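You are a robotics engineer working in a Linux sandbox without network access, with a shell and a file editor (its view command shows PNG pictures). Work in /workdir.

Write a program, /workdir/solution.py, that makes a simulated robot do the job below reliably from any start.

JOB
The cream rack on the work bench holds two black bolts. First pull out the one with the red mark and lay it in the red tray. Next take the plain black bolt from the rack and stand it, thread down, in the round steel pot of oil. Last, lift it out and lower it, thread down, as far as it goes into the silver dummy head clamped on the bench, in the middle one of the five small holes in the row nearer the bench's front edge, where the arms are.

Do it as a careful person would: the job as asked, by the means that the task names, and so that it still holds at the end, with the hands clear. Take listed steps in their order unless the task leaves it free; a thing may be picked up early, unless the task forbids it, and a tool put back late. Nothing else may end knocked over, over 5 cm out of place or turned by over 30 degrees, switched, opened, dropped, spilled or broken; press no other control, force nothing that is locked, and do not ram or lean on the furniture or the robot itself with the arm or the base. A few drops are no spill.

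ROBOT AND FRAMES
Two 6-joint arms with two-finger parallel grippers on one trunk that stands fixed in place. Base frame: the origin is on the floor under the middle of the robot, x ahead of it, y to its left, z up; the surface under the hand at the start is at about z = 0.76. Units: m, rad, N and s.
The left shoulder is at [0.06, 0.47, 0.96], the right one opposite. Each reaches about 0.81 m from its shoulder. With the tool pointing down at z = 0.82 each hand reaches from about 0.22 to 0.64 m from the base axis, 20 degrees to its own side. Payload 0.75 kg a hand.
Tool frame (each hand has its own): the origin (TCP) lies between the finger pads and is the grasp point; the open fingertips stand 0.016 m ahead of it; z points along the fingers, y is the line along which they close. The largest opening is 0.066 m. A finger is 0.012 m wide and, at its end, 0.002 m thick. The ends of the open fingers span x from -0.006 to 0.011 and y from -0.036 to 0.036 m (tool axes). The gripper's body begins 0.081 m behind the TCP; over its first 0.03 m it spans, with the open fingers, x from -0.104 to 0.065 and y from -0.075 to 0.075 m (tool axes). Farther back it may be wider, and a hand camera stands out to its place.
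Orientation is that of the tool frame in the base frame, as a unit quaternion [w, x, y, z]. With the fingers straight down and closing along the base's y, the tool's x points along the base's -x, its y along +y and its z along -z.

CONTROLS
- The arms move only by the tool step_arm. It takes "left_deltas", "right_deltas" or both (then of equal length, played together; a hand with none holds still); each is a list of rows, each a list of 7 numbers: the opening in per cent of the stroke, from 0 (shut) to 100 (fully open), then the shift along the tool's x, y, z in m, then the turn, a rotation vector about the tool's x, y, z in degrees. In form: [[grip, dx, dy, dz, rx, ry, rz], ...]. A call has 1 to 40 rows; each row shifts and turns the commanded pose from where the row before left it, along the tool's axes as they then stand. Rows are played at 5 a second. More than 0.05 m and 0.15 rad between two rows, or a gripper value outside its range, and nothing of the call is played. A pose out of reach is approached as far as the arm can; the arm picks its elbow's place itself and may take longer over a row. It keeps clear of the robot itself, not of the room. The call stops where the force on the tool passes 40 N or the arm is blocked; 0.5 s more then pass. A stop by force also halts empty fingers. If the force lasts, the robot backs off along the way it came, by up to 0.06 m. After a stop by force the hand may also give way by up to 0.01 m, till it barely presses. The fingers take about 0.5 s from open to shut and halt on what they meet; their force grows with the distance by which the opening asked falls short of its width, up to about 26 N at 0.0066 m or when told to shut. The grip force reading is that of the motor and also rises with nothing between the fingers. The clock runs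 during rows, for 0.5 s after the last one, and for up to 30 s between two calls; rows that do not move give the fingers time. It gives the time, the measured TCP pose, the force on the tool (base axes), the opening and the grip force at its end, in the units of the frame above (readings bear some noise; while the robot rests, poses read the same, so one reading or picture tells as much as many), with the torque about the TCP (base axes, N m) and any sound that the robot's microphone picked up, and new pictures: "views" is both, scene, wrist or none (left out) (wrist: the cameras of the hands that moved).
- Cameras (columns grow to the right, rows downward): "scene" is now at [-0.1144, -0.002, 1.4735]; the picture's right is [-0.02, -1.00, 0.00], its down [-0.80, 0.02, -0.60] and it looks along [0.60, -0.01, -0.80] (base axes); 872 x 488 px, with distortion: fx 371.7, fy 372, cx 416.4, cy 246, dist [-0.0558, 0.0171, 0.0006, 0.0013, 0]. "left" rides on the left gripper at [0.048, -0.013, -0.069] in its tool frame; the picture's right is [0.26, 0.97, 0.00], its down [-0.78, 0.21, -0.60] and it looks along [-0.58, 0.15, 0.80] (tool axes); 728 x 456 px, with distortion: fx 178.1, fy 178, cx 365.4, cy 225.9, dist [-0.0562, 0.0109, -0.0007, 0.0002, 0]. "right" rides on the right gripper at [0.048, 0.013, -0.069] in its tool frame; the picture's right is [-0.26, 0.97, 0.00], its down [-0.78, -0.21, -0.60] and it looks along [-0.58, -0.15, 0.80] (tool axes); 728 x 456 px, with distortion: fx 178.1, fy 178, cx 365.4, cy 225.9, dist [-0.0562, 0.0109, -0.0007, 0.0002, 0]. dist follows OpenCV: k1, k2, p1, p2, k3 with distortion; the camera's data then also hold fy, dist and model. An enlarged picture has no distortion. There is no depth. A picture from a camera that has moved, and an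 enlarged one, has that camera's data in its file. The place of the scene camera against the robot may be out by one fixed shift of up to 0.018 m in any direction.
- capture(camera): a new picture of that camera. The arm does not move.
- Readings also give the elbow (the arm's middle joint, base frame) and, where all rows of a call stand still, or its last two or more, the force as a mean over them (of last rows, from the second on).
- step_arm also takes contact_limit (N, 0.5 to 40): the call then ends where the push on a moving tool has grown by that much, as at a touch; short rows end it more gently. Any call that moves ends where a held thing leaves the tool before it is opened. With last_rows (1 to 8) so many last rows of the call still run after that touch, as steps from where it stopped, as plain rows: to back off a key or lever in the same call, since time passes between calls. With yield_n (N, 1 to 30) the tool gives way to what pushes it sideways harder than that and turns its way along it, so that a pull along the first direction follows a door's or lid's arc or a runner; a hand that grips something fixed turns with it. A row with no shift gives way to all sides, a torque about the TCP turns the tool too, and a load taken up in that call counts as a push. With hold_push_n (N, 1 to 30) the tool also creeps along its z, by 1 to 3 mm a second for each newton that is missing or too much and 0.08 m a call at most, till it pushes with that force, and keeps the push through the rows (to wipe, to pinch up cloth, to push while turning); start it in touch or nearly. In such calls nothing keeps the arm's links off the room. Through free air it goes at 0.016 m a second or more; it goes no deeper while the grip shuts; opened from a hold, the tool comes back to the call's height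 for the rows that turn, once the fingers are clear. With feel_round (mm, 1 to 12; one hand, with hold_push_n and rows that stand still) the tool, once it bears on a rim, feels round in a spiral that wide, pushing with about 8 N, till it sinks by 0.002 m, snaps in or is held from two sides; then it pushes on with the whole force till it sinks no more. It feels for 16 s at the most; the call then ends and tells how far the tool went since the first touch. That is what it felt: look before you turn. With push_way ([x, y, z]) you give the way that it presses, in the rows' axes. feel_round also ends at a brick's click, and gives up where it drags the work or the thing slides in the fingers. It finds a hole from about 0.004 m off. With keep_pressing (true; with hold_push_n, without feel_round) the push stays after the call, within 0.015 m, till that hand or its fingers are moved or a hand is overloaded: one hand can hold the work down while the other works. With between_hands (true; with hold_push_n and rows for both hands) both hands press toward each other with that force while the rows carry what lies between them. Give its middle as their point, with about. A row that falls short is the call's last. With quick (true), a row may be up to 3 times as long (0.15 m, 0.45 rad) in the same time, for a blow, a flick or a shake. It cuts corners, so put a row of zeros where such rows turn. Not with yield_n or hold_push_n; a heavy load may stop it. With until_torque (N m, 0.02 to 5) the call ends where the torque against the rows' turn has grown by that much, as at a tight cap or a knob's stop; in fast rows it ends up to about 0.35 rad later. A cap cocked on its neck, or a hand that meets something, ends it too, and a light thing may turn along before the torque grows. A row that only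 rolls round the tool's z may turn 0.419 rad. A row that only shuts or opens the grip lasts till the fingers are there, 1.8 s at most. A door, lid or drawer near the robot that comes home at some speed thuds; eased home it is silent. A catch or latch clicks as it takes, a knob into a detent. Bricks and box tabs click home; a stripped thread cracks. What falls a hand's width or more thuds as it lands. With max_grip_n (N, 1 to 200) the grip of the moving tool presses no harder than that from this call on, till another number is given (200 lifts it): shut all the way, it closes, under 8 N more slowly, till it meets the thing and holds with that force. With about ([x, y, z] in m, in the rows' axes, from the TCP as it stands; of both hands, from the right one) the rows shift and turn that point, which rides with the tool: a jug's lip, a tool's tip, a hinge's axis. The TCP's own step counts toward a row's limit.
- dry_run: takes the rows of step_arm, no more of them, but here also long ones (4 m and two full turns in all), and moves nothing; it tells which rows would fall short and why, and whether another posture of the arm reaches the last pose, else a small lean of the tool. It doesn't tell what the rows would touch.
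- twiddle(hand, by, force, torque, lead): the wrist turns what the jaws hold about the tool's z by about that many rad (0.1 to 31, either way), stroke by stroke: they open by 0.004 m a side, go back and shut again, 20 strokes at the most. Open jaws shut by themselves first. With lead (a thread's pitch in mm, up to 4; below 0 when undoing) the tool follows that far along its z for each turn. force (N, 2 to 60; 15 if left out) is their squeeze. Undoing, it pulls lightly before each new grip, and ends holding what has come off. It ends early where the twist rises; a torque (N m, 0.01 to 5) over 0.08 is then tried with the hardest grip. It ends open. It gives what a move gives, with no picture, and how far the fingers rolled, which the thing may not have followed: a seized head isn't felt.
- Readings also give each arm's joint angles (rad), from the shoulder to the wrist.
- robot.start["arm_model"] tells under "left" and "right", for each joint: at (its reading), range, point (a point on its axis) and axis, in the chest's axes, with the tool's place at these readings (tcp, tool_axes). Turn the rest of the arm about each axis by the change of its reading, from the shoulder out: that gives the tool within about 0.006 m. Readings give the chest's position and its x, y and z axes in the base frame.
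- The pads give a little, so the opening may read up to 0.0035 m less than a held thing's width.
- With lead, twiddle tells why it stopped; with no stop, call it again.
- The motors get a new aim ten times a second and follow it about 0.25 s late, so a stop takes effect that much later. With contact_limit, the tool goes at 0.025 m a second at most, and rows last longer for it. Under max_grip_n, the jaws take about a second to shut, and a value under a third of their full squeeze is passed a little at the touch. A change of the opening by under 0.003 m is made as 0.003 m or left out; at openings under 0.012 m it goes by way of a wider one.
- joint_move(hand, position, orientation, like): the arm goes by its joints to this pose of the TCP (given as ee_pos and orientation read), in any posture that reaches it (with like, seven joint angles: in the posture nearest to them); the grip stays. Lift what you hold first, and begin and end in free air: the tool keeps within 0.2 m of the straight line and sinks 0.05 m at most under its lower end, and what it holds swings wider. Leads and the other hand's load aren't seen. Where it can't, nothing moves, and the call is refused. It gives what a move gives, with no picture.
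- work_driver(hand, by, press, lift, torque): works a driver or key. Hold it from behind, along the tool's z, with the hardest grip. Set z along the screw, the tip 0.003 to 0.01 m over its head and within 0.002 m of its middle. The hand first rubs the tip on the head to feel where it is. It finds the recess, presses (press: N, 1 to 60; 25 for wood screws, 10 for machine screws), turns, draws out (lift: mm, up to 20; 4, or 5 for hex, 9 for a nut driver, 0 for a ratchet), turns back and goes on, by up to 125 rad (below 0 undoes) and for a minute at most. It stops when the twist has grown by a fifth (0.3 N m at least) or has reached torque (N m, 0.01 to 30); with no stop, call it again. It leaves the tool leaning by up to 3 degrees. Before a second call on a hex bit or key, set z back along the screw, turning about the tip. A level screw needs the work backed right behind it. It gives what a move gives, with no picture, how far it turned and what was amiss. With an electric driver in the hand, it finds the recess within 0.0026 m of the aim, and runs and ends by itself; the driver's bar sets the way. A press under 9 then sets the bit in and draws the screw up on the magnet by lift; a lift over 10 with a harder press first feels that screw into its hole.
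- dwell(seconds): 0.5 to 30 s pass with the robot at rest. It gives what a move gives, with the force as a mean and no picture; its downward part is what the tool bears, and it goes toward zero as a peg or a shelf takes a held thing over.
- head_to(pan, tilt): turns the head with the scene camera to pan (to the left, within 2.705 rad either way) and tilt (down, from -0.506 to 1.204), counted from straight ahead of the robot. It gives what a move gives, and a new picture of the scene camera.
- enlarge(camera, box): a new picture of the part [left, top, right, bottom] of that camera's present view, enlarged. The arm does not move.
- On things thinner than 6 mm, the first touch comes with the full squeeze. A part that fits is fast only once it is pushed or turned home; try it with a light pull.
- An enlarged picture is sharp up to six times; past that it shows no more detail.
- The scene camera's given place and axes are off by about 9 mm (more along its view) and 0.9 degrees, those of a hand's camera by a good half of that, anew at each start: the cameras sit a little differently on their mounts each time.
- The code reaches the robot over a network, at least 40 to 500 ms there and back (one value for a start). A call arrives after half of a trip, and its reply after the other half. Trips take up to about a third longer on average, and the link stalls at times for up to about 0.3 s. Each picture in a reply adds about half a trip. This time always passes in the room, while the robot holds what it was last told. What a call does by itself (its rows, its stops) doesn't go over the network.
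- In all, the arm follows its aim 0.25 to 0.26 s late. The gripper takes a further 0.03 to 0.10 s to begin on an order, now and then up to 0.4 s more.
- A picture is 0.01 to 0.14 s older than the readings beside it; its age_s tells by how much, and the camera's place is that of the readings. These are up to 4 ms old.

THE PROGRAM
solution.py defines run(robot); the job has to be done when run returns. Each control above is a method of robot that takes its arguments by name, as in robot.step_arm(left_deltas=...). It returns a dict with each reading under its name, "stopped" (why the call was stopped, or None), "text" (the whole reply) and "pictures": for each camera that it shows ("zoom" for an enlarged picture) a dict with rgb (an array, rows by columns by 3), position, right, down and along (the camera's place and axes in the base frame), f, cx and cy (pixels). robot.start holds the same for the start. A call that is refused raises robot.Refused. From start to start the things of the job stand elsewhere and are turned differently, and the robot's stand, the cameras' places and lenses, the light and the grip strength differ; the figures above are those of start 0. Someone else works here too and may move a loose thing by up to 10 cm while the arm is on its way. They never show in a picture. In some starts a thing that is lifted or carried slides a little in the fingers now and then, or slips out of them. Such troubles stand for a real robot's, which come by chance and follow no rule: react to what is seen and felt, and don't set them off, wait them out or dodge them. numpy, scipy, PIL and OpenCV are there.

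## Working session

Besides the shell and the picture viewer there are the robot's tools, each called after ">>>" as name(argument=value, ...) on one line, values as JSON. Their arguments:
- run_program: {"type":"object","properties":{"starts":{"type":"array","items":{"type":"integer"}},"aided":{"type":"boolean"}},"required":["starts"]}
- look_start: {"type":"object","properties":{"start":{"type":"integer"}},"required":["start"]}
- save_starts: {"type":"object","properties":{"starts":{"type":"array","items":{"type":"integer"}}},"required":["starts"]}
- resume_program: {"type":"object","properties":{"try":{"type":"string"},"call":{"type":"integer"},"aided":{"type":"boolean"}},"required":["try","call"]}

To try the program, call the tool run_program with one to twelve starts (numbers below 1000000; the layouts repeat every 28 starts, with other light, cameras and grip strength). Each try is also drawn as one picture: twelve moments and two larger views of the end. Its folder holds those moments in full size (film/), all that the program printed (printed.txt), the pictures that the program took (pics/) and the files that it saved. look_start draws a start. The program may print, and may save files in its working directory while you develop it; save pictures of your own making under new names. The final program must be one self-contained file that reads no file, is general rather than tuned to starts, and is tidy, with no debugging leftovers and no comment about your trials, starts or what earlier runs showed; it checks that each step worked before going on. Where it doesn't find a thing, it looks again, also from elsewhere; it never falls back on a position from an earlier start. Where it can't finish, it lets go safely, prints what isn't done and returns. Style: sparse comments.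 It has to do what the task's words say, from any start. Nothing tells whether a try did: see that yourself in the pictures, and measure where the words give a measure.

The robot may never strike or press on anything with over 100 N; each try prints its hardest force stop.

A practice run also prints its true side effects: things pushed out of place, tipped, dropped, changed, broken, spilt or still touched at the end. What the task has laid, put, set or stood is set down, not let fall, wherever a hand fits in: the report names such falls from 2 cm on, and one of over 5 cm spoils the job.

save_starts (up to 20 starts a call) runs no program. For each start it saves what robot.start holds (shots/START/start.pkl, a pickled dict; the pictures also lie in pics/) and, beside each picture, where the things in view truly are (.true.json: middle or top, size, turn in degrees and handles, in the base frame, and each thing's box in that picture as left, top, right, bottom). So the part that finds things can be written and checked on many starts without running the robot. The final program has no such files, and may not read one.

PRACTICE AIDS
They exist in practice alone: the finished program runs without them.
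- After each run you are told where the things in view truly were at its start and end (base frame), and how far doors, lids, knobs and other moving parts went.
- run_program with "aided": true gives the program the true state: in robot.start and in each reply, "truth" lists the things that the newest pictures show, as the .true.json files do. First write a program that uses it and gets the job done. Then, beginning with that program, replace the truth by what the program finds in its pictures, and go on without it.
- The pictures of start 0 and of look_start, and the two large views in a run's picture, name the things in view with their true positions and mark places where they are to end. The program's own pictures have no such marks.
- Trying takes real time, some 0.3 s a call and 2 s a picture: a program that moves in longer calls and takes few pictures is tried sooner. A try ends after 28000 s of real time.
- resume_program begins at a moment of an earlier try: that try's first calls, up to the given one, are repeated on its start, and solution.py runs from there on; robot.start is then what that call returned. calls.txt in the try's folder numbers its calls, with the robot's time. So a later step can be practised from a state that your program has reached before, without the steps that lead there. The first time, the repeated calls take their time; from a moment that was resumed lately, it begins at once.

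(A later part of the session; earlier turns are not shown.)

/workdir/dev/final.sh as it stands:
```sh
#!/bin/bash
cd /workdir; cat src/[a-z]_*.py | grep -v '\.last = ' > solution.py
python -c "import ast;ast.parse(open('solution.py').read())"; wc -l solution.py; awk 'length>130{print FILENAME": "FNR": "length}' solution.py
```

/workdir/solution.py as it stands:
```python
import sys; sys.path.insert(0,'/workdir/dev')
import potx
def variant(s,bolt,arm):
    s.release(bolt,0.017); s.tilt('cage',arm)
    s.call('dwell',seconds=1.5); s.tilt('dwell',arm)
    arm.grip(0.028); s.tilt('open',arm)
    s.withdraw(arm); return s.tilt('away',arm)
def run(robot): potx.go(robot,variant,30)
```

```bash
cd /workdir; cat src/b_cal.py
```

```text
# ---------------------------------------------------------------- pictures

class View:
    """A picture with its camera's pose: x to the right, y down, z along the view."""

    def __init__(self, camera, picture):
        self.camera = camera
        self.rgb = np.asarray(picture['rgb'])
        self.grey = self.rgb.mean(2).astype(np.float32)
        self.f = np.array([picture['f'], picture.get('fy', picture['f'])], float)
        self.centre = np.array([picture['cx'], picture['cy']], float)
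        self.dist = np.array(picture.get('dist', np.zeros(5)), float)
        U, _, V = np.linalg.svd(np.column_stack([picture['right'], picture['down'], picture['along']]))
        self.reading = frame(picture['position'], U @ V)
        self.pose = self.reading
        self.arms = []
        self.screen([], [])

    @property
    def eye(self):
        return self.pose[:3, 3]

    def project(self, points, pose=None):
        pose = self.pose if pose is None else pose
        d = (np.asarray(points) - pose[:3, 3]) @ pose[:3, :3]
        depth = np.maximum(d[..., 2], 0.3 * np.hypot(d[..., 0], d[..., 1]) + 1e-6)
        x, y = d[..., 0] / depth, d[..., 1] / depth
        k1, k2, p1, p2, k3 = self.dist
        r2 = x * x + y * y
        k = 1 + r2 * (k1 + r2 * (k2 + r2 * k3))
        return np.stack([x * k + 2 * p1 * x * y + p2 * (r2 + 2 * x * x),
                         y * k + 2 * p2 * x * y + p1 * (r2 + 2 * y * y)], -1) * self.f + self.centre

    def rays(self, pixels):
        K = np.array([[self.f[0], 0, self.centre[0]], [0, self.f[1], self.centre[1]], [0, 0, 1]])
        xy = cv2.undistortPointsIter(np.array(pixels, float).reshape(-1, 1, 2), K, self.dist, None, None,
                                     (cv2.TERM_CRITERIA_COUNT, 30, 0)).reshape(-1, 2)
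        return unit(np.c_[xy, np.ones(len(xy))]) @ self.pose[:3, :3].T

    def on_level(self, pixels, z):
        rays = self.rays(pixels)
        return self.eye + rays * (z - self.eye[2]) / np.minimum(rays[:, 2:], -0.02)

    def scale(self, points):
        """Pixels per metre at the points."""
        return self.f[0] / np.maximum((np.asarray(points) - self.eye) @ self.pose[:3, 2], 0.02)

    def shows(self, points, border=0):
        uv = self.project(points)
        return ((uv >= border) & (uv <= np.array(self.grey.shape[::-1]) - 1 - border)).all(-1)

    def tones(self):
        """Logarithm of the colours, with the picture's usual grey as zero."""
        tones = np.log(blurred(self.rgb.astype(np.float32), 0.7) + 15)
        pale = (self.grey > np.percentile(self.grey, 40)) & (np.ptp(tones, axis=2) < 0.35)
        return tones - np.median(tones[pale] if pale.any() else tones[0], axis=0)

    def steel(self):
        """How well each pixel's colour suits a bolt, from 0 to 1: grey, or amber with oil."""
        return expit((0.25 - np.abs(self.tones @ np.float32([-0.75, 1, -0.25]))) / 0.04)

    def keep_changes(self, earlier):
        """Rule out bolts where an earlier view from the same place looks the same."""
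        pixels = np.moveaxis(np.mgrid[:self.grey.shape[0], :self.grey.shape[1]][::-1], 0, -1)
        before = pick(earlier.tones, earlier.project(self.on_level(pixels, BENCH)).reshape(pixels.shape))
        change = blurred(self.tones, 0.7 * self.f[0] / earlier.f[0]) - before
        change = np.abs(change - np.median(change, axis=(0, 1))).max(2)
        self.steel = self.steel * expit((change - 0.2) / 0.04)
        return self

    def screen(self, solid, dark):
        """Note what hides things: solid boxes what lies behind them, dark ones and the arms all along the ray."""
        rows, columns = np.mgrid[2:self.grey.shape[0] + 2:4, 2:self.grey.shape[1] + 2:4]
        rays = self.rays(np.stack([columns, rows], -1))
        free = np.where(ray_lengths(self.eye, rays, dark + self.arms) < 9, 0, ray_lengths(self.eye, rays, solid))
        self.free = np.pad(free.reshape(rows.shape), 1)
        return self

    def sees(self, points, pixels=None):
        pixels = self.project(points) if pixels is None else pixels
        cell = np.clip(pixels // 4 + 1, 0, np.array(self.free.shape[::-1]) - 1).astype(int)
        return np.linalg.norm(points - self.eye, axis=-1) < self.free[cell[..., 1], cell[..., 0]]

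    def step(self, inside, outside, stations):
        """How much these pairs of pixels look like a bolt's edge, from 0 to 1: dark steel, or thread amber with oil."""
        red, green, blue = np.moveaxis(pick(self.tones, outside) - pick(self.tones, inside), -1, 0)
        step = np.maximum(np.maximum(red, green), blue)
        step = np.maximum(step, np.where(stations < THREAD_LENGTH, blue - red, np.where(stations > SHANK_LENGTH, -0.5, -0.2) * green))
        return np.maximum(step, 0) / (np.abs(step) + 0.4)


def ray_lengths(eye, rays, boxes):
    lengths = np.full(len(rays), 9.0)
    for T, half in boxes:
        start, way = (eye - T[:3, 3]) @ T[:3, :3], rays @ T[:3, :3] + 1e-9
        near, far = ((s * half * np.sign(way) - start) / way for s in (-1, 1))
        near = near.max(1)
        lengths = np.where((near > 0.025) & (near < far.min(1)), np.minimum(lengths, near), lengths)
    return lengths


def sample(image, pixels):
    return map_coordinates(image, [pixels[..., 1], pixels[..., 0]], order=1, cval=np.nan)


def pick(image, pixels):
    return cv2.remap(image, pixels.astype(np.float32), None, cv2.INTER_LINEAR, borderMode=cv2.BORDER_REPLICATE)


def blurred(image, sigma):
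    return cv2.GaussianBlur(image, (0, 0), max(sigma, 0.5))


def brightening_edges(grey, pixels, normals, reach):
    """Along each normal, the offset of the sharpest step from dark to bright, and its height."""
    offsets = np.arange(-reach - 1.5, reach + 1.51, 0.5)
    profile = np.nan_to_num(sample(grey, pixels[:, None] + offsets[:, None] * normals[:, None]), nan=-1e4)
    rise = profile[:, 4:] - profile[:, :-4]
    offsets = offsets[2:-2]
    peak = rise.argmax(1)
    height = rise.max(1)
    weight = np.clip(rise - 0.6 * height[:, None], 1e-9, None) * (np.abs(offsets - offsets[peak, None]) < 2.1)
    sound = (profile.min(1) >= 0) & (peak > 0) & (peak < len(offsets) - 1)
    return weight @ offsets / weight.sum(1), np.where(sound, height, 0)


def dark_spots(view):
    """Dark ellipses on a bright ground, as column, row and long diameter."""
    grey = blurred(view.grey, 0.6)
    ring = np.linspace(0, 2 * np.pi, 16, endpoint=False)
    spots = []
    for level in (45, 65, 90, 120, 150):
        for outline in cv2.findContours((grey < level).astype(np.uint8), cv2.RETR_LIST, cv2.CHAIN_APPROX_NONE)[0]:
            area = -cv2.contourArea(outline, True)
            if len(outline) < 5 or area <= 0:
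                continue
            middle, (short, long), angle = cv2.fitEllipse(outline)
            if not 2 < long < 400 or short < 0.15 * long:
                continue
            if abs(area / (np.pi * short * long / 4) - 1) > (0.1 if area > 40 else 0.35):
                continue
            around = np.c_[(0.6 * short + 2.5) * np.cos(ring), (0.6 * long + 2.5) * np.sin(ring)]
            outside = sample(grey, middle + around @ turn(angle * DEG * UP)[:2, :2].T)
            inside = sample(grey, np.array([middle]))[0]
            if np.percentile(outside, 20) > max(1.5 * inside, 70):
                spots.append((abs(level - (inside + np.median(outside)) / 2), *middle, long + 1, short + 1))
    kept = []
    for _, u, v, long, short in sorted(spots):
        if all(np.hypot(u - k[0], v - k[1]) > 0.4 * short + 1.5 for k in kept):
            kept.append((u, v, long))
    return np.array(kept).reshape(-1, 3)


def find_pattern(views, name, height):
    """Middle and turn of the head's or the rack's hole pattern, wherever it lies on the bench."""
    holes = HOLES[name]
    seen, radii = [], []
    for view in views:
        spots = dark_spots(view)
        if len(spots):
            points = view.on_level(spots[:, :2], height)
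            seen.append(points[:, 0] + 1j * points[:, 1])
            radii.append(spots[:, 2] / view.scale(points) / 2)
    if not seen:
        return None
    seen, radii = np.concatenate(seen), np.concatenate(radii)
    model = holes[:, 0] + 1j * holes[:, 1]
    alike = np.abs(np.log(radii / holes[:, 3:])) < 0.4
    best, found = 0.55 * len(holes), None
    for a, b in itertools.combinations(range(len(holes)), 2):
        for i, j in itertools.product(np.flatnonzero(alike[a]), np.flatnonzero(alike[b])):
            spin = (seen[j] - seen[i]) / (model[b] - model[a])
            if abs(abs(spin) - 1) > 0.07:
                continue
            middle = seen[i] - spin * model[a]
            misses = np.where(alike, np.abs((middle + spin * model)[:, None] - seen), 1).min(1)
            score = np.exp(-(misses / 0.006) ** 2).sum()
            if score > best:
                best, found = score, (middle.real, middle.imag, np.angle(spin ** 2) / 2)
    return found


def match_spots(view, holes, doubt):
    """Pairs of hole and dark spot, for a camera whose direction is in doubt by that angle."""
    spots = dark_spots(view)
    if len(spots) < 3:
        return [], []
    seen, wanted = view.rays(spots[:, :2]), unit(holes[:, :3] - view.eye)
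    ratio = spots[:, 2] / (2 * holes[:, 3] * view.scale(holes[:, :3]))[:, None]
    possible = (wanted @ seen.T > np.cos(doubt)) & (ratio > 0.55) & (ratio < 2.2)
    weight = np.where(holes[:, 3] > 0.01, 2, 1)
    best, pairs = 4.5, ([], [])
    for (a, i), (b, j) in itertools.combinations(zip(*np.nonzero(possible)), 2):
        apart = np.linalg.norm(wanted[a] - wanted[b])
        if apart < 0.1 or abs(np.linalg.norm(seen[i] - seen[j]) - apart) > 0.1 * apart:
            continue
        spin = Rotation.align_vectors(wanted[[a, b]], seen[[i, j]])[0]
        misses = np.where(possible, np.linalg.norm(wanted[:, None] - spin.apply(seen), axis=2), 1)
        score = weight @ np.exp(-(misses.min(1) / 0.015) ** 2)
        if score > best and spin.magnitude() < doubt:
            hit = np.flatnonzero(misses.min(1) < 0.02)
            best, pairs = score, (hit, spots[misses.argmin(1)[hit], :2])
    return pairs


# ---------------------------------------------------------------- calibration

class Calibration:
    """A Kalman filter over the places of the head and the rack and the flaws of arms and cameras."""

    # Shift and tilt of the base, joint offsets, sag under load, link lengths, camera mount.
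    ARM_SPREAD = np.r_[[0.003] * 3, [0.25 * DEG] * 2, np.array([0.7, 0.7, 1, 2, 2, 2]) * DEG,
                       np.array([0.05, 0.2, 0.3]) * DEG, [0.001] * 3, [0.004] * 3, [0.5 * DEG] * 3]
    PART = {'head': slice(0, 4), 'rack': slice(4, 8), 'scene': slice(8, 17),
            'right': slice(17, 40), 'left': slice(40, 63)}
    JITTER = np.r_[[0.0003] * 3, [0.05 * DEG] * 3]

    def __init__(self):
        spread = np.r_[0.03, 0.03, 0.0003, 3 * DEG, 0.03, 0.03, 0.0003, 3 * DEG,
                       [0.007] * 3, [0.8 * DEG] * 3, [0.01] * 3, self.ARM_SPREAD, self.ARM_SPREAD]
        self.x = np.zeros(len(spread))
        self.cov = np.diag(spread ** 2)

    def place(self, name, x=None):
        four = (self.x if x is None else x)[self.PART[name]]
        return frame(four[:3], turn(four[3] * UP))

    def holes(self, x=None):
        return np.vstack([np.c_[apply(self.place(name, x), holes[:, :3]), holes[:, 3]] for name, holes in HOLES.items()])

    def joint_errors(self, hand, q, flaws):
        errors = flaws[5:11].copy()
        errors[[1, 2, 4]] += flaws[11:14] * gravity_load(hand, q)[[1, 2, 4]]
        return errors

    def links(self, hand, q, x=None):
        """True frames of the arm whose joints read q."""
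        flaws = (self.x if x is None else x)[self.PART[hand]]
        base = frame(SHOULDER[hand] + flaws[:3], turn([*flaws[3:5], 0])) @ frame(-SHOULDER[hand])
        return [base @ T for T in links(hand, q + self.joint_errors(hand, q, flaws), flaws[14:17])]

    def joints_for(self, hand, T, near):
        """Joint readings at which the tool truly is at T."""
        aim, q = T, near
        for _ in range(3):
            errors = self.joint_errors(hand, q, self.x[self.PART[hand]])
            q = posture_near(hand, aim, q + errors, 0)
            if q is None:
                raise Trouble('a pose is out of reach')
            q = q - errors
            aim = T @ inverse(self.links(hand, q)[2]) @ aim
        return q

    def camera(self, camera, reading, q, x=None):
        flaws = (self.x if x is None else x)[self.PART[camera]]
        if camera == 'scene':
            return shifted(reading @ nudge(flaws[:6]), flaws[6:])
        return self.links(camera, q, x)[2] @ inverse(forward(camera, q)) @ reading @ nudge(flaws[17:])

    def learn(self, view, q):
        """Fit the view's pose to the holes that it shows. Tells whether it showed enough of them."""
        before = self.camera(view.camera, view.reading, q)
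        mean = np.r_[self.x[:8], np.zeros(6)]
        G = slopes(lambda x: np.r_[x[:8], gap(before, self.camera(view.camera, view.reading, q, x))], self.x)
        cov = G @ self.cov @ G.T + np.diag(np.r_[np.zeros(8), self.JITTER ** 2])
        root = np.linalg.cholesky(cov)

        def fit(misses, start):
            def residuals(w):
                z = mean + root @ w
                e = misses(self.holes(z), before @ nudge(z[8:]))
                return np.r_[np.sign(e) * np.sqrt(2 * np.log1p(e * e / 2)), w]
            result = least_squares(residuals, start, x_scale='jac', max_nfev=30)
            view.pose = before @ nudge((mean + root @ result.x)[8:])
            return result

        view.pose = before
        holes = self.holes()
        shown = np.flatnonzero(view.shows(holes[:, :3]))
        if len(shown) < 3:
            return False
        spread = slopes(lambda z: unit(apply(inverse(before @ nudge(z[8:])), self.holes(z)[shown, :3])).ravel(), mean)
        doubt = 3 * np.linalg.norm((spread @ root).reshape(len(shown), -1), axis=1).max()
        w = np.zeros(14)
        if doubt * view.f[0] > 4:
            hit, pixels = match_spots(view, holes[shown], min(doubt + 0.02, 0.2))
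            if len(hit) < 3:
                return False
            for noise in (0.03 * view.f[0], 0.006 * view.f[0]):
                w = fit(lambda h, T: (view.project(h[shown[hit], :3], T) - pixels).ravel() / noise, w).x
        for reach in (2.5, 1.5):
            owner, spoke, pixels, normals, noise = hole_edges(view, self.holes(mean + root @ w), reach)
            if len(owner) < 30 or len(set(owner)) < 3:
                view.pose = before
                return False

            def rim_misses(holes, T):
                off = ((view.project(holes[owner, :3] + spoke, T) - pixels) * normals).sum(1)
                return (off - np.clip(off, -1.5, 1.5).mean()) / noise  # blur shifts all rims alike

            result = fit(rim_misses, w)
            w = result.x
        if np.median(np.abs(result.fun[:-14])) > 0.7 or np.abs(w).max() > 7:
            view.pose = before
            return False
        gain = self.cov @ G.T @ np.linalg.inv(root).T
        self.x = self.x + gain @ w
        self.cov = self.cov - gain @ (np.eye(14) - np.linalg.inv(result.jac.T @ result.jac)) @ gain.T
        return True


def hole_edges(view, holes, reach):
    """Measured points on the holes' rims, each with its hole and its offset from that hole's middle."""
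    holes_shown = np.flatnonzero(view.shows(holes[:, :3], -40))
    counts = np.where(holes[holes_shown, 3] > 0.01, 32, 12)
    owner = np.repeat(holes_shown, counts)
    angle = np.concatenate([np.linspace(0, 2 * np.pi, n, endpoint=False) for n in counts])
    spoke = holes[owner, 3:] * flat(angle)
    pixels = view.project(holes[owner, :3] + spoke)
    tangents = view.project(holes[owner, :3] + holes[owner, 3:] * flat(angle + 0.01)) - pixels
    normals = unit(np.c_[-tangents[:, 1], tangents[:, 0]] + 1e-12)
    scale = view.scale(holes[owner, :3])
    offset, height = brightening_edges(view.grey, pixels, normals, reach * max(1, 0.0006 * np.median(scale)))
    good = (height > 25) & view.sees(holes[owner, :3] + spoke + 0.004 * UP)
    pixels = pixels + offset[:, None] * normals
    return owner[good], spoke[good], pixels[good], normals[good], np.hypot(0.4, 0.00025 * scale[good])
```

```bash
cd /workdir; cat src/b_see.py src/e_plan.py
```

```text
# ---------------------------------------------------------------- finding things

def fit_patch(view, colour, level, outline, guesses, least_area):
    """Fit an outline to each patch of a colour on the bench. Gives the parameters of the best fit, or None.

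    The outline gives, for parameters and rays, how far outside the thing each ray passes.
    """
    scale = view.scale(view.on_level([view.centre], level))[0]
    step = max(1, int(0.0015 * scale))
    bridge = int(0.02 * scale / step)
    rows, columns = np.mgrid[:colour.shape[0]:step, :colour.shape[1]:step]
    pixels = np.stack([columns, rows], -1)
    rays = view.rays(pixels).reshape(*rows.shape, 3)
    points = view.on_level(pixels, level).reshape(rays.shape)
    seen = view.sees(points) & (np.abs(points - BENCH_MIDDLE) < BENCH_HALF).all(-1)
    coloured = cv2.morphologyEx(colour[::step, ::step].astype(np.uint8), cv2.MORPH_OPEN, np.ones((3, 3))) * seen
    count, labels = cv2.connectedComponents(cv2.dilate(coloured, np.ones((bridge, bridge), np.uint8)))
    labels *= coloured
    best, found = 0.7, None
    for label in range(1, count):
        inside = points[labels == label]
        area = len(inside) * (step / view.scale(inside[0])) ** 2
        if area < least_area:
            continue
        patch = cv2.fillConvexPoly(np.zeros(rows.shape), cv2.convexHull(pixels[labels == label] // step), 1)
        middle = inside.mean(0)
        near = seen & (np.linalg.norm(points - middle, axis=-1) < np.linalg.norm(inside - middle, axis=1).max() + 0.05)
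        for guess in guesses(middle):
            for softness in (0.006, 0.0015):
                guess = least_squares(lambda v: expit(-outline(v, rays[near]) / softness) - patch[near], guess,
                                      x_scale='jac', max_nfev=20).x
            drawn, shown = outline(guess, rays[near]) < 0, patch[near] > 0
            overlap = (drawn & shown).sum() / (drawn | shown).sum()
            if overlap > best and shown.sum() > 0.4 * (outline(guess, rays.reshape(-1, 3)) < 0).sum():
                best, found = overlap, guess
    return found


def crossing(view, rays, z):
    return view.eye[:2] + rays[:, :2] * (z - view.eye[2]) / np.minimum(rays[:, 2:], -0.02)


def find_tray(view):
    """The frame in the middle of the red tray's rim."""
    def outline(v, rays):
        spin = turn(v[2] * UP)[:2, :2]
        return np.min([(np.abs((crossing(view, rays, z) - v[:2]) @ spin) - TRAY_HALF + TRAY_DRAFT * (TRAY_RIM - z)).max(1)
                       for z in np.linspace(BENCH, TRAY_RIM, 6)], axis=0)

    red, green, blue = view.tones.transpose(2, 0, 1)
    found = fit_patch(view, red - np.maximum(green, blue) > 0.35, BENCH + 0.02, outline,
                      lambda p: [(*p[:2], yaw * DEG) for yaw in (0, 60, 120)], 0.006)
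    return None if found is None else frame((*found[:2], TRAY_RIM), turn(found[2] * UP))


def find_pot(view):
    """The frame in the middle of the pot's rim, from the part of the oil that shows inside it."""
    def outline(v, rays):
        return np.max([np.linalg.norm(crossing(view, rays, z) - v, axis=1) - radius
                       for z, radius in ((OIL_LEVEL, OIL_RADIUS), (POT_RIM, POT_RADIUS))], axis=0)

    red, green, blue = view.tones.transpose(2, 0, 1)
    oil = (np.minimum(red, green) - blue > 0.2) & (green > -1) | (view.rgb[..., :2].min(2) > 245)
    found = fit_patch(view, oil, OIL_LEVEL + 0.01, outline,
                      lambda p: [crossing(view, unit([p - view.eye]), (OIL_LEVEL + POT_RIM) / 2)[0]], 0.0004)
    return None if found is None else frame((*found, POT_RIM))


# Places along a bolt at which its outline is tested, and its radius there.
STATIONS = np.r_[np.linspace(0.005, 0.122, 19), 0.131, 0.137]
GIRTH = np.interp(STATIONS, [0.038, 0.04, 0.108, 0.114, 0.128, 0.131, 0.134], [48, 44, 44, 48, 48, 93, 80]) / 1e4


def bolt_evidence(view, tips, axes, slack, by_length=False):
    """For each supposed bolt, how well the picture shows its outline, and how much of that is in sight.

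    By length, a foreshortened bolt counts for less, as is fair where the axes differ widely.
    """
    middles = tips[:, None] + STATIONS[:, None] * axes[:, None]
    pixels = view.project(middles)
    slack = max(slack, 1.2 / np.median(view.scale(middles[:100, 10])))
    spokes = view.project(middles + 0.001 * unit(np.cross(axes, tips - view.eye))[:, None]) - pixels
    inner, outer = (1000 * r[:, None] * spokes for r in (np.maximum(GIRTH - 1.3 * slack, 0), GIRTH + slack))
    sides = [view.step(pixels + s * inner, pixels + s * outer, STATIONS) for s in (-1, 1)]
    seen = view.sees(middles, pixels)
    steel = np.where(STATIONS > SHANK_LENGTH, 1, pick(view.steel, pixels))
    blank = expit((pick(view.tones, pixels)[..., 0] + 0.5) / 0.1) * np.exp(-(np.maximum(*sides) / 0.15) ** 2)
    evidence = ((steel * (0.4 * np.maximum(*sides) + 0.6 * np.minimum(*sides)) - 0.7 * np.maximum(blank, 0.5 - steel)) * seen).sum(1)
    sight = seen.sum(1)
    for end, way, radius in ((0, -1, 0.0037), (BOLT_LENGTH, 1, 0.0078)):
        point = tips + end * axes
        cosine = np.abs((unit(point - view.eye) * axes).sum(1, keepdims=True))
        stretch = way * axes / np.sqrt(np.maximum(1 - cosine ** 2, 0.04))
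        inside, outside = (view.project(point + (radius * cosine + d) * stretch)[:, None] for d in (-1.5 * slack, 1.5 * slack))
        seen = 2 * view.sees(point)
        evidence, sight = evidence + seen * view.step(inside, outside, np.array([end]))[:, 0], sight + seen
    sine = np.linalg.norm(np.cross(axes, unit(middles[:, 10] - view.eye)), axis=1)
    weight = np.minimum(2 * sine, 1) * (1.4 * sine if by_length else np.minimum(2 * sine, 1))
    return weight * evidence, weight * sight


def fit_bolt(views, supposed, guesses, by_length=False):
    """Breed the guesses, in m, till they fit the pictures. Gives the best tip and axis, and the evidence for them.

    Supposed turns guesses into tips, axes and how unlikely they are.
    """
    random, first = np.random.default_rng(0), guesses
    for slack in np.maximum(np.geomspace(0.003, 0.0003, 30), 0.0007):
        tips, axes, odds = supposed(guesses)
        evidence, sight = np.sum([np.hstack([bolt_evidence(view, tips[k:k + 20000], axes[k:k + 20000], slack, by_length)
                                             for k in range(0, len(tips), 20000)]) for view in views], axis=0)
        best = np.argsort(odds + 0.15 * sight - evidence)[:100]
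        a, b, c = guesses[best][random.integers(100, size=(3, 1500))]
        stride, jitter = random.uniform(0, 1, (2, 1500, 1)) ** 2
        young = a + stride * (b - c) + 2 * jitter * random.normal(0, slack, a.shape)
        young = np.where(random.uniform(size=a.shape) < 0.06, random.choice(first, len(a)), young)
        guesses = np.vstack([guesses[best], young])
    best = best[:30]
    return tips[best].mean(0), unit(axes[best].mean(0)), evidence[best].mean(), sight[best].mean()


def measure_bolt(views, prior, spread):
    """The frame of a bolt that is near the prior one, or None.

    The spread is that of the shift of its middle, in its own axes, and of its two leans.
    """
    lever = BOLT_LENGTH / 2
    spread = np.array(spread) * [1, 1, 1, lever, lever]

    def supposed(d):
        axes = unit(np.c_[d[:, 3:], np.full(len(d), lever)])
        return apply(prior, d[:, :3] + lever * (UP - axes)), axes @ prior[:3, :3].T, np.log1p((d / spread) ** 2 / 3).sum(1)

    tip, axis, evidence, sight = fit_bolt(views, supposed, spread * np.random.default_rng(0).standard_t(4, (40000, 5)))
    measure_bolt.last = evidence, sight
    if evidence < max(3.5, 0.3 * sight):
        return None
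    y = unit(prior[:3, 1] - axis * (prior[:3, 1] @ axis))
    return frame(tip, np.column_stack([np.cross(y, axis), y, axis]))


def fit_fallen(views, supposed, guesses):
    tip, axis, evidence, sight = fit_bolt(views, supposed, guesses, by_length=True)
    fit_fallen.last = evidence, sight
    if evidence < max(3.5 * len(views), 0.3 * sight):
        return None
    return along(tip, axis)


def fit_leaning(views, pot):
    """The frame of a bolt that leans on the pot's rim, thread down, or None."""
    def supposed(guesses):
        tips, rim = guesses[:, :3], (POT_RADIUS - 0.001) * unit(guesses[:, 3:])
        axes = unit(np.c_[rim, np.zeros(len(rim))] - tips)
        axes = unit(np.c_[rim, np.zeros(len(rim))] + 0.0044 * unit(UP - axes * axes[:, 2:]) - tips)
        room = np.c_[POT_RADIUS - 0.005 - np.hypot(*tips.T[:2]), tips[:, 2] + POT_RIM - POT_FLOOR - 0.002] / 0.002
        return apply(pot, tips), axes, room.min(1) ** 2 + 0.3 * np.log1p(room ** 2).sum(1)

    random, count = np.random.default_rng(0), 60000
    tips = (POT_RADIUS - 0.005) * flat(random.uniform(0, 2 * np.pi, count)) * np.minimum(random.uniform(0, 4, (count, 1)), 1)
    tips[:, 2] = POT_FLOOR - POT_RIM + 0.002 + np.maximum(random.uniform(-0.08, 0.04, count), 0)
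    return fit_fallen(views, supposed, np.c_[tips, POT_RADIUS * flat(random.uniform(0, 2 * np.pi, count))[:, :2]])


def floor_under(points, boxes):
    floor = np.full(len(points), BENCH)
    for T, half in boxes:
        top = T[2, 3] + half[2]
        over = (np.abs((points - T[:3, 3]) @ T[:3, :2]) < half[:2]).all(1) & (points[:, 2] > top - 0.01)
        floor = np.where(over, np.maximum(floor, top), floor)
    return floor


def settled(pose, eye, boxes):
    """The frame of a bolt that nearly lies flat, moved along the rays from the eye till it does."""
    ends = apply(pose, BOLT_ENDS)
    levels = floor_under(ends.mean(0, keepdims=True), boxes) + (0.0047, 0.0095)
    if np.abs(ends[:, 2] - levels).max() > 0.011:
        return pose
    tip, head = eye + (ends - eye) * ((levels - eye[2]) / (ends[:, 2] - eye[2]))[:, None]
    return along((tip + head - BOLT_LENGTH * unit(head - tip)) / 2, unit(head - tip))


def fit_resting(views, guesses, boxes):
    """The frame of a bolt that rests on the boxes, or None. Each guess holds its two ends."""
    def supposed(ends):
        tips, heads = ends[:, :3], ends[:, 3:]
        axes = unit(heads - tips)
        lower = np.where(axes[:, 2:] > 0, tips, heads)
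        odds = np.log1p(((lower[:, 2] - floor_under(lower, boxes) - 0.005) / 0.005) ** 2)
        odds += np.clip(4 * axes[:, 2], 0, 0.5) + np.clip(-4 * axes[:, 2], 0, 1.2)
        odds += ((np.linalg.norm(heads - tips, axis=1) - BOLT_LENGTH) / 0.01) ** 2
        odds += 10 * (np.abs(lower - BENCH_MIDDLE) > BENCH_HALF).any(1)
        return (tips + heads - BOLT_LENGTH * axes) / 2, axes, odds

    return fit_fallen(views, supposed, guesses)


def spot_bolt(view, boxes):
    """The frame of the most bolt-like dark bar in the view, or None. Its distance is a guess."""
    random, count = np.random.default_rng(0), 200000
    width = int(0.02 * view.scale(view.on_level([view.centre], BENCH))[0])
    rows, columns = np.nonzero(cv2.morphologyEx(view.tones[..., 0], cv2.MORPH_BLACKHAT, np.ones((width, width))) * view.steel > 0.25)
    rays = view.rays(np.c_[columns, rows])
    ground = view.eye + rays * (ray_lengths(view.eye, rays, boxes)[:, None] - 0.005)
    shown = np.flatnonzero(view.sees(ground) & (np.abs(ground - BENCH_MIDDLE) < BENCH_HALF).all(1))
    if len(shown) < 0.3 * width ** 2:
        return None
    chosen = random.choice(shown, count)
    rise = random.uniform(0, np.pi / 2, (count, 1)) * (random.uniform(size=(count, 1)) < 0.6)
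    ways = np.cos(rise) * flat(random.uniform(0, 2 * np.pi, count)) + np.sin(rise) * UP
    part = random.uniform(0, BOLT_LENGTH, (count, 1)) * ways
    height = np.where(random.uniform(size=count) < 0.6, BENCH + 0.005, ground[chosen, 2]) + part[:, 2]
    lower = view.eye + rays[chosen] * ((height - view.eye[2]) / rays[chosen, 2])[:, None] - part
    upper = lower + BOLT_LENGTH * ways
    return fit_resting([view], np.where(random.uniform(size=(count, 1)) < 0.6, np.c_[lower, upper], np.c_[upper, lower]), boxes)


def triangulate_bolt(views, eye, ends, boxes):
    """The frame of a bolt whose ends, either way round, lie about on the rays from the eye through these."""
    random = np.random.default_rng(0)
    rays = unit(ends - eye)
    guesses = eye + rays * (BENCH + 0.2 * random.uniform(size=(300000, 2, 1)) ** 3 - eye[2]) / rays[:, 2:]
    guesses += random.normal(0, 0.002, guesses.shape) + random.normal(0, 0.01, (len(guesses), 2, 1)) * unit(ends[1] - ends[0])
    guesses = guesses[np.abs(np.linalg.norm(guesses[:, 1] - guesses[:, 0], axis=1) - BOLT_LENGTH) < 0.005][:30000]
    return fit_resting(views, np.vstack([guesses, guesses[:, ::-1]]).reshape(-1, 6), boxes)


def band_redness(view, pose):
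    """How red the side of the bolt's head is."""
    band = apply(pose, 0.0075 * flat(np.linspace(0, 2 * np.pi, 48))[:, None] + np.linspace(0.133, 0.139, 4)[:, None] * UP)
    facing = (band - apply(pose, 0.136 * UP)) @ unit(view.eye - pose[:3, 3]) > 0
    red, green, blue = pick(view.tones, view.project(band))[facing].T
    return np.percentile(red - np.maximum(green, blue), 70)


# ---------------------------------------------------------------- planning

class Bolt:
    """A bolt's frame has its origin at the tip and its z towards the head."""

    def __init__(self, name, pose):
        self.name, self.rest = name, pose
        self.holder = self.in_hand = None
        self.snug = self.lost = self.set_down = False

    @property
    def pose(self):
        return self.holder.tool @ self.in_hand if self.holder else self.rest

    @property
    def ends(self):
        return apply(self.pose, BOLT_ENDS)

    @property
    def lean(self):
        return np.arccos(min(self.pose[2, 2], 1))

    def let_go(self):
        self.rest = self.pose
        self.holder.held = None
        self.holder = None

    def boxes(self):
        parts = [] if self.lost else [(0.007, 0), (0.009, SHANK_LENGTH - 0.01)]
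        return [box(self.pose, (-r, -r, low), (r, r, BOLT_LENGTH)) for r, low in parts]


BOLT_POINTS = lattice((-0.005, -0.005, 0), (0.005, 0.005, BOLT_LENGTH), 0.024)
AZIMUTHS = np.array([frame(R=turn(angle * DEG * UP)) for angle in range(0, 360, 10)])
OPENING = 0.028
Goal = namedtuple('Goal', 'poses lift opening sight taste', defaults=(OPENING, None, lambda T: 0.0))
Stance = namedtuple('Stance', 'cost hand in_hand tool q opening')


def lying(p, way):
    """The frame of a bolt that lies on a level surface at p, with its head that way."""
    return pointing(p + 0.0075 * UP, np.arctan2(way[1], way[0]), -2 * DEG) @ frame(-BOLT_LENGTH / 2 * UP)


def grip_of(height, slant, ahead):
    """The bolt's frame in that of a tool which holds it so high over its tip, slanting towards the tip."""
    return inverse(pointing(height * UP, 0, slant) @ frame(-ahead * UP))


def backed(T, distance=0.05):
    return T @ frame(-distance * UP)


def strain(q):
    """How awkward a posture is."""
    return (max(0, 1 - abs(q[4]) / (28 * DEG)) * 2 + max(0, 1 - q[2] / (56 * DEG)) * 6
            + (q[3] / 2) ** 2 + (q[5] / 3) ** 2 + (q[4] / 2.5) ** 2
            + 6 * np.clip(0.25 - np.minimum(q - LOWEST, HIGHEST - q), 0, None).sum())


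def refit(tool, in_hand, pose):
    """The tool pose nearest to this one that has the bolt at the pose."""
    x = pose[:3, :3].T @ (tool @ in_hand)[:3, 0]
    return pose @ frame(R=turn(np.arctan2(x[1], x[0]) * UP)) @ inverse(in_hand)


def grip_height(in_hand):
    return inverse(in_hand)[2, 3]


def best_stance(hand, grips, goal, boxes):
    """The best way to have the fingers on a bolt at the goal, with room to back off and to lift, or None.

    Grips, and the goal's poses, come as pairs of a cost and a frame.
    """
    found = []
    for (grip_cost, in_hand), (pose_cost, pose) in itertools.product(grips, goal.poses):
        tools = pose @ AZIMUTHS @ inverse(in_hand)
        for T in tools[tools[:, 2, 2] < 0.1]:
            found += [(grip_cost + pose_cost + goal.taste(T), strain(q), in_hand, T, q) for q in postures(hand, T)]
    best = None
    for cost, awkward, in_hand, T, q in sorted(found, key=lambda f: f[0] + f[1]):
        if best and cost + awkward > best.cost:
            break
        way = [q] + [posture_near(hand, end, q) for end in (backed(T), shifted(T, goal.lift / 2), shifted(T, goal.lift))]
        if any(w is None or w[4] * np.sign(q[4]) < 11 * DEG or np.abs(w - q).max() > 0.8 for w in way):
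            continue
        room = 0.02
        for w in way:
            if room > 0:
                points = arm_points(hand, links(hand, w), goal.opening)
                room = min(room, clearance(points, boxes))
        cost += max(map(strain, way)) + 3 * (1 - room / 0.02) ** 2
        if goal.sight is not None:
            eye, target = goal.sight
            cost += 4 * max(0, 1 - np.linalg.norm(np.cross(points - eye, unit(target - eye)), axis=1).min() / 0.04)
        if room > 0 and (best is None or cost < best.cost):
            best = Stance(cost, hand, in_hand, T, q, goal.opening)
    return best


def parking(hand):
    p = np.array([0.29, 0.42 * np.sign(SHOULDER[hand][1]), 1.1])
    return posture_near(hand, pointing(p, bearing(hand, p), 80 * DEG), np.zeros(6))


def route(arm, goal, boxes, margin):
    """Postures by way of which the arm, with what it holds, swings to the goal that clear of the boxes, or None."""
    hand, start = arm.hand, arm.q

    def survey(q):
        frames = arm.cell.cal.links(hand, q)
        points = arm_points(hand, frames, max(arm.width, arm.opening))
        if arm.held:
            points = np.vstack([points, apply(frames[2] @ arm.held.in_hand, BOLT_POINTS)])
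        return frames[2][:3, 3], clearance(points, boxes)

    ends = [survey(start), survey(goal)]

    def clear(q):
        p, room = survey(q)
        return room > min(margin, *(0.7 * min(r, 2 * r) - 0.001 + 10 * margin * np.linalg.norm(p - e) for e, r in ends))

    def length(a, b):
        return np.linalg.norm((a - b) * [0.7, 0.7, 0.5, 0.2, 0.25, 0.15])

    stops = [start, goal, parking(hand)]
    for q, rise, back in itertools.product((start, goal), (0.05, 0.12, 0.2), (0, 0.08)):
        stops.append(posture_near(hand, backed(shifted(forward(hand, q), rise * UP), back), q))
    random = np.random.default_rng(0)
    stops += [np.clip(q + random.normal(0, 0.4, 6), LOWEST + 0.1, HIGHEST - 0.1) for q in (start, goal) * 10]
    stops = stops[:2] + [q for q in stops[2:] if q is not None and clear(q)]

    @functools.cache
    def free(i, j):
        parts = np.linspace(0, 1, int(length(stops[i], stops[j]) / 0.02) + 3)[1:-1]
        return all(clear(stops[i] + k * (stops[j] - stops[i])) for k in random.permutation(parts))

    chains = [(0, *middle, 1) for n in range(4) for middle in itertools.permutations(range(2, len(stops)), n)
              if n < 3 or middle[1] == 2]
    for chain in sorted(chains, key=lambda c: sum(length(stops[i], stops[j]) + 0.03 for i, j in zip(c, c[1:]))):
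        if all(free(i, j) for i, j in zip(chain, chain[1:])):
            return [stops[i] for i in chain[1:]]
    return None
```

```bash
cd /workdir; cat dev/potx.py; cat dev/go.sh; cat dev/tracing.py; cat dev/drop.sh; grep -n "" runs/037_start18/calls.txt | sed -n 200,235p | cut -c1-160
```

```text
import sys; sys.path.insert(0,'/workdir/dev')
import wrap, core, tracing, numpy as np
from core import *
class J(core.Job):
    def tilt(s,tag,arm):
        t=next((x for x in s.robot.capture(camera=arm.hand)['truth'] if x['name']=='head bolt'),None)
        s.line.append('%s %s t%s'%(tag,(np.array(t['centre'])*1000).round().astype(int).tolist(),t['tilt']) if t else tag+' ?')
        return t['tilt'] if t else 99
    def cycles(s,variant,count):
        bolt=s.bolts['plain']
        T=s.carry(bolt,s.pot_goal,lambda:s.find('pot')); arm=bolt.holder
        upright=frame((*s.pot[:2,3],POT_FLOOR-0.002))
        arm.glide(shifted(T,0.025*UP),step=0.008)
        while s.k<count:
            s.steady(bolt,shifted(T,0.012*UP),0.0012)
            s.check_hold(bolt,s.DIPPED); T=refit(T,bolt.in_hand,upright)
            if bolt.lean>1.2*DEG: continue
            arm.glide(T,step=0.003,free=False)
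            s.k+=1; s.line=[]; hand=bolt.in_hand
            s.tilt('down',arm)
            last=variant(s,bolt,arm)
            bolt.rest=frame((*bolt.pose[:2,3],POT_FLOOR))
            wrap.log('CYCLE #%d'%s.robot.n,'FELL' if last>3 else 'ok',' | '.join(s.line))
            if last>3: bolt.lost=True; raise Trouble('fell')
            arm.grip(OPENING); G=refit(T,hand,bolt.rest)
            arm.ease(backed(G,0.04),backed(G,0.03)); arm.glide(G); s.clamp(bolt,arm)
            arm.glide(shifted(arm.tool,0.025*UP),step=0.008)
            T=refit(T,bolt.in_hand,upright)
def go(robot,variant,count):
    tracing.install(); core.print=lambda *a:None
    job=J(wrap.Proxy(robot)); job.k=0
    job.persist(job.prepare)
    job.persist(job.lay_in_tray,'red-marked',job.in_tray)
    for _ in range(3):
        if job.persist(lambda:job.cycles(variant,count),'plain',lambda b:False,job.k==0): break
#!/bin/bash
# go.sh [RUN CALL]: write the dev stub
cd /workdir; bash dev/mk.sh
if [ -n "$1" ]; then R="wrap.Resume(robot,'$1',$2)"; else R=robot; fi
cat > solution.py <<F
import sys; sys.path.insert(0,'/workdir/dev')
import wrap, core, tracing
tracing.install()
def run(robot):
    core.run(wrap.Proxy($R))
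F
"""Dev only: logs what the job does, against the truth where there is one."""
import core, wrap, traceback, time
from core import *
from wrap import log, mm, deg
def truth(c,b):
    t=getattr(c,'_truth',{}).get('red-marked reject bolt' if b.name.startswith('red') else 'head bolt')
    return '' if not t else 'truth(#%d) %s tilt %s'%(t[0],mm(t[1]['centre']),t[1]['tilt'])
def hook(cls,name,after,before=None):
    f=getattr(cls,name)
    def g(self,*a,**k):
        if before: before(self,*a,**k)
        r=f(self,*a,**k)
        if after: after(self,r,*a,**k)
        return r
    setattr(cls,name,g)
def N(c): return '#%d'%c.robot.n
def bs(b): return '%s centre %s tilt %s'%(b.name,mm(apply(b.pose,0.071*UP)),str(deg(np.arccos(np.clip(b.pose[2,2],-1,1))))+' '+str(deg(b.pose[:2,2])))+(' grip h %s slant %s ahead %s y %s'%(mm(grip_height(b.in_hand)),deg(np.arcsin(-b.in_hand[2,2])),mm(apply(b.in_hand,grip_height(b.in_hand)*UP)[2]),mm(b.in_hand[1,3])) if b.holder else '')
def install(M=core):
    def seen(c,r,*a,**k):
        c.__dict__.setdefault('_truth',{}).update({x['name']:(c.robot.n,x) for x in c.robot.last.get('truth',[])})
    hook(M.Cell,'look',seen)
    def mv(tag):
        def f(a,r,T,*x,**k):
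            s=''
            if a.held: s='tip miss %s'%mm(apply(a.tool,a.held.in_hand[:3,3])-apply(T,a.held.in_hand[:3,3]))
            log(N(a.cell),'  ',tag,a.hand,mm(a.tool[:3,3]),'miss',mm(a.tool[:3,3]-T[:3,3]),deg(rotvec(a.tool[:3,:3]@T[:3,:3].T)),s,'F',a.force.round(),r or '')
        return f
    hook(M.Arm,'glide',mv('glide')); hook(M.Arm,'ease',mv('ease'))
    hook(M.Arm,'grip',lambda a,r,o,**k:log(N(a.cell),'  grip',a.hand,o,'->',a.width))
    hook(M.Cell,'travel',lambda c,r,a,q:log(N(c),'  travel',a.hand,deg(a.q).round(),mm(a.tool[:3,3]).round()))
    hook(M.Cell,'learn',lambda c,r,v:log(N(c),'  learn',v.camera,r) if not r or c.bolts else None)
    hook(M.Handler,'measure',lambda c,r,b,*a,**k:log(N(c),'measure',r,np.round(M.measure_bolt.last,1),bs(b),truth(c,b)))
    def dump(c,bolt,views,spread):
        import pickle,copy
        vs=[copy.copy(v) for v in views]
        for v in vs: v.__dict__.pop('tones',None)
        t=getattr(c,'_truth',{}).get('red-marked reject bolt' if bolt.name.startswith('red') else 'head bolt')
        with open('probs.pkl','ab') as f: pickle.dump(dict(n=c.robot.n,views=vs,prior=bolt.pose,held=bool(bolt.holder),spread=spread,truth=t),f)
    hook(M.Handler,'measure',None,dump)
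    hook(M.Handler,'seize',lambda c,r,b,s:log(N(c),'seized',bs(b)),lambda c,b,s:log(N(c),'seize',s.hand,'cost %.1f'%s.cost,'h',mm(grip_height(s.in_hand)),'slant',deg(np.arcsin(-s.in_hand[2,2])),'az',deg(np.arctan2(s.tool[1,2],s.tool[0,2])),deg(s.q).round()))
    hook(M.Job,'find',lambda c,r,n:log(N(c),'found',n,mm(getattr(c,n)[:2,3]),deg(np.arctan2(getattr(c,n)[1,0],getattr(c,n)[0,0])),[(x[0],x[1]['centre'],x[1]['yaw']) for k,x in c._truth.items() if k in ('red parts tray','steel oil pot') and n in k]))
    hook(M.Job,'find_bolts',lambda c,r:log(N(c),'bolts',[bs(b) for b in c.bolts.values()],'places',c.cal.x[:8]))
    for n in ('hand_over','pick_up','lay_in_tray','stand_in_pot','set_in_head'):
        hook(M.Job,n,None,lambda c,*a,n=n:log(N(c),'==',n,'t',c.reply['t']))
    fr=M.fit_fallen
    def g(views,*a):
        r=fr(views,*a); log('  fit_fallen',[v.camera for v in views],np.round(M.fit_fallen.last,1),None if r is None else mm(apply(r,BOLT_ENDS)).round().tolist()); return r
    M.fit_fallen=g
    hook(M.Handler,'search',lambda c,r,b:log(N(c),'searched',bs(b),truth(c,b)),lambda c,b:log(N(c),'== search',bs(b)))
    br=M.band_redness
    def f(*a): r=br(*a); log('redness',round(float(r),2)); return r
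    M.band_redness=f
    init=M.Trouble.__init__
    def tr(self,*a): init(self,*a); log('TROUBLE',*a) if 'out of reach' not in a[0] else None
    M.Trouble.__init__=tr
def drops(step,part,M=core):
    todo=[step]
    for n in ('lay_in_tray','stand_in_pot','set_in_head'):
        hook(M.Job,n,None,lambda c,*a,n=n:setattr(c,'_step',n))
    def arm(c,a,q):
        if a.held and todo and c._step==step: todo.pop(); c.robot.part=part
    hook(M.Cell,'travel',None,arm)
#!/bin/bash
# drop.sh SEED: dev stub with one deliberate slip per run
cd /workdir; bash dev/mk.sh
cat > solution.py <<G
import sys; sys.path.insert(0,'/workdir/dev')
import wrap, core, tracing, numpy as np
tracing.install()
def run(robot):
    r=np.random.default_rng([$1,int(robot.start['pictures']['scene']['rgb'].sum())])
    plan=str(r.choice(${2:-['lay_in_tray','lay_in_tray','stand_in_pot','set_in_head']})),round(r.uniform(0.1,1),2)
    print('drop plan',plan); tracing.drops(*plan)
    core.run(wrap.Dropper(robot))
G
200:200 388.6 s step_arm
201:201 390.2 s step_arm
202:202 392.1 s step_arm
203:203 394.6 s step_arm
204:204 396.0 s dwell
205:205 396.3 s enlarge
206:206 397.0 s enlarge
207:207 400.4 s step_arm
208:208 400.7 s capture
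209:209 402.7 s step_arm
210:210 403.1 s capture
211:211 405.6 s dwell
212:212 405.8 s capture
213:213 407.4 s step_arm
214:214 407.7 s capture
215:215 409.9 s step_arm
216:216 410.1 s capture
217:217 411.7 s step_arm
218:218 414.4 s step_arm
219:219 416.2 s step_arm
220:220 417.8 s step_arm
221:221 419.6 s step_arm
222:222 422.2 s step_arm
223:223 423.5 s dwell
224:224 423.8 s enlarge
225:225 424.4 s enlarge
226:226 428.4 s step_arm
227:227 428.7 s capture
228:228 430.8 s step_arm
229:229 431.1 s capture
230:230 433.6 s dwell
231:231 433.9 s capture
232:232 435.7 s step_arm
233:233 435.9 s capture
234:234 438.1 s step_arm
235:235 438.3 s capture
```

```bash
cd /workdir; bash dev/final.sh; awk 'length>125{print FNR": "length": "$0}' solution.py; cat dev/ed.py; cat dev/mk.sh; python -m pyflakes solution.py 2>&1 | head; ls runs/037_start18; cat shots/0/pics/000_scene.true.json 2>/dev/null | head -c 3000
```

```text
1770 solution.py
solution.py: 332: 134
solution.py: 660: 133
solution.py: 773: 133
solution.py: 1338: 132
solution.py: 1462: 151
solution.py: 1480: 137
solution.py: 1584: 131
332: 134:         step = np.maximum(step, np.where(stations < THREAD_LENGTH, blue - red, np.where(stations > SHANK_LENGTH, -0.5, -0.2) * green))
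660: 133:     evidence = ((steel * (0.4 * np.maximum(*sides) + 0.6 * np.minimum(*sides)) - 0.7 * np.maximum(blank, 0.5 - steel)) * seen).sum(1)
666: 127:         inside, outside = (view.project(point + (radius * cosine + d) * stretch)[:, None] for d in (-1.5 * slack, 1.5 * slack))
773: 133:     rows, columns = np.nonzero(cv2.morphologyEx(view.tones[..., 0], cv2.MORPH_BLACKHAT, np.ones((width, width))) * view.steel > 0.25)
786: 128:     return fit_resting([view], np.where(random.uniform(size=(count, 1)) < 0.6, np.c_[lower, upper], np.c_[upper, lower]), boxes)
794: 126:     guesses += random.normal(0, 0.002, guesses.shape) + random.normal(0, 0.01, (len(guesses), 2, 1)) * unit(ends[1] - ends[0])
1034: 126:                 boxes.append((self.tray @ frame((s * (x + pad / 2), 0, -0.03)), np.array([0.001 + pad, y + 1.5 * pad, 0.03])))
1035: 126:                 boxes.append((self.tray @ frame((0, s * (y + pad / 2), -0.03)), np.array([x + 1.5 * pad, 0.001 + pad, 0.03])))
1084: 127:             if q is not None and clearance(arm_points(arm.hand, links(arm.hand, q), STROKE), self.obstacles(arm.hand)) > 0.035:
1338: 132:             yield apply(self.pot, lattice((-0.04, -0.04, 0), (0.04, 0.04, 0.02), 1)), [], lambda views: fit_leaning(views, self.pot)
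1440: 127:         for grips, opening, brush in ((self.GRIPS, OPENING, 0), (self.TIP_GRIPS, 0.02, 0.002), (self.TIP_GRIPS, 0.017, 0.005)):
1443: 126:             stances = [best_stance(hand, rated, source, boxes) for hand, rated in self.rated_grips(bolt, goal, grips).items()]
1462: 151:             offer = best_stance(giver.hand, [(0, bolt.in_hand)], Goal(place, 0 * UP, taste=lambda T: -30 * unit(T[:3, 2] * [1, 1, 0]) @ across), boxes)
1480: 137:         spots = [lying(p, flat(way * DEG)) for p in lattice((0.29, -0.35, BENCH), (0.37, 0.35, BENCH), 0.1) for way in range(0, 360, 60)]
1584: 131:         for view in itertools.chain(near, self.scene_views(lattice((0.2, -0.4, BENCH), (0.55, 0.45, BENCH), 1)), self.tour(place)):
1734: 127:                     if room < 0.004 or arm.glide(shifted(arm.tool, -room * UP), step=0.008) or arm.tool[2, 3] > height - 0.001:
def sub(f,a,b):
    f='/workdir/src/'+f; s=open(f).read(); assert s.count(a)==1,(f,a,s.count(a)); open(f,'w').write(s.replace(a,b))
def cut(f,a,b,new):
    f='/workdir/src/'+f; s=open(f).read(); assert s.count(a)==1,(f,a,s.count(a)); i=s.index(a); j=s.index(b,i+1) if b else len(s); open(f,'w').write(s[:i]+new+s[j:])
#!/bin/bash
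cd /workdir; cat src/[a-z]_*.py > dev/core.py
python3.13: No module named pyflakes
calls.pkl
calls.txt
film
film.png
log.txt
pics
printed.txt
probs.pkl
solution.py
{"time_s": 0.0, "things": [{"name": "red-marked reject bolt", "centre": [0.55, -0.312, 0.837], "size": [0.019, 0.019, 0.142], "yaw": 48.0, "tilt": 0, "foot_top_z": [0.766, 0.908], "box": [539, 156, 556, 189]}, {"name": "reject tray", "top": [0.302, 0.04, 0.764], "size": [0.164, 0.104], "yaw": -42.0}, {"name": "head bolt", "centre": [0.5, -0.268, 0.837], "size": [0.019, 0.019, 0.142], "yaw": -90.0, "tilt": 0, "foot_top_z": [0.766, 0.908], "box": [526, 171, 541, 204]}, {"name": "steel oil pot", "centre": [0.335, -0.163, 0.79], "size": [0.08, 0.078, 0.06], "yaw": -160.0, "tilt": 0, "foot_top_z": [0.76, 0.82], "box": [473, 245, 513, 290]}, {"name": "black run-in button", "centre": [0.515, -0.402, 0.836], "handles": [[0.515, -0.402, 0.841]], "moves": "slides", "axis": [0.0, 0.0, -1.0], "now": -0.0, "shut_open": [0.0, 0.004], "box": [580, 187, 590, 196]}, {"name": "green run-out button", "centre": [0.515, -0.462, 0.836], "handles": [[0.515, -0.462, 0.841]], "moves": "slides", "axis": [0.0, 0.0, -1.0], "now": -0.0, "shut_open": [0.0, 0.004], "box": [604, 187, 616, 196]}, {"name": "red parts tray", "centre": [0.302, 0.04, 0.78], "size": [0.17, 0.11, 0.04], "yaw": -42.0, "tilt": 0, "foot_top_z": [0.76, 0.8], "box": [350, 243, 441, 330]}, {"name": "bolt rack", "centre": [0.6, -0.29, 0.79], "size": [0.088, 0.25, 0.06], "yaw": -90.0, "tilt": 0, "foot_top_z": [0.76, 0.82], "box": [500, 141, 558, 226]}, {"name": "main switch", "centre": [0.655, -0.432, 0.844], "handles": [[0.655, -0.432, 0.851]], "moves": "turns", "axis": [0.0, 0.0, -1.0], "pivot": [0.655, -0.432, 0.833], "now": 90.0, "shut_open": [0.0, 90.0], "box": [572,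 139, 590, 159]}, {"name": "dummy head on the bench", "centre": [0.63, 0.033, 0.843], "size": [0.468, 0.236, 0.088], "yaw": -90.0, "tilt": 0, "foot_top_z": [0.799, 0.887], "box": [294, 122, 502, 207]}, {"name": "probe tool zero button", "centre": [0.518, 0.403, 1.016], "handles": [[0.518, 0.403, 1.021]], "moves": "slides", "axis": [0.0, 0.0, -1.0], "now": -0.0, "shut_open": [0.0, 0.004]}]}
```

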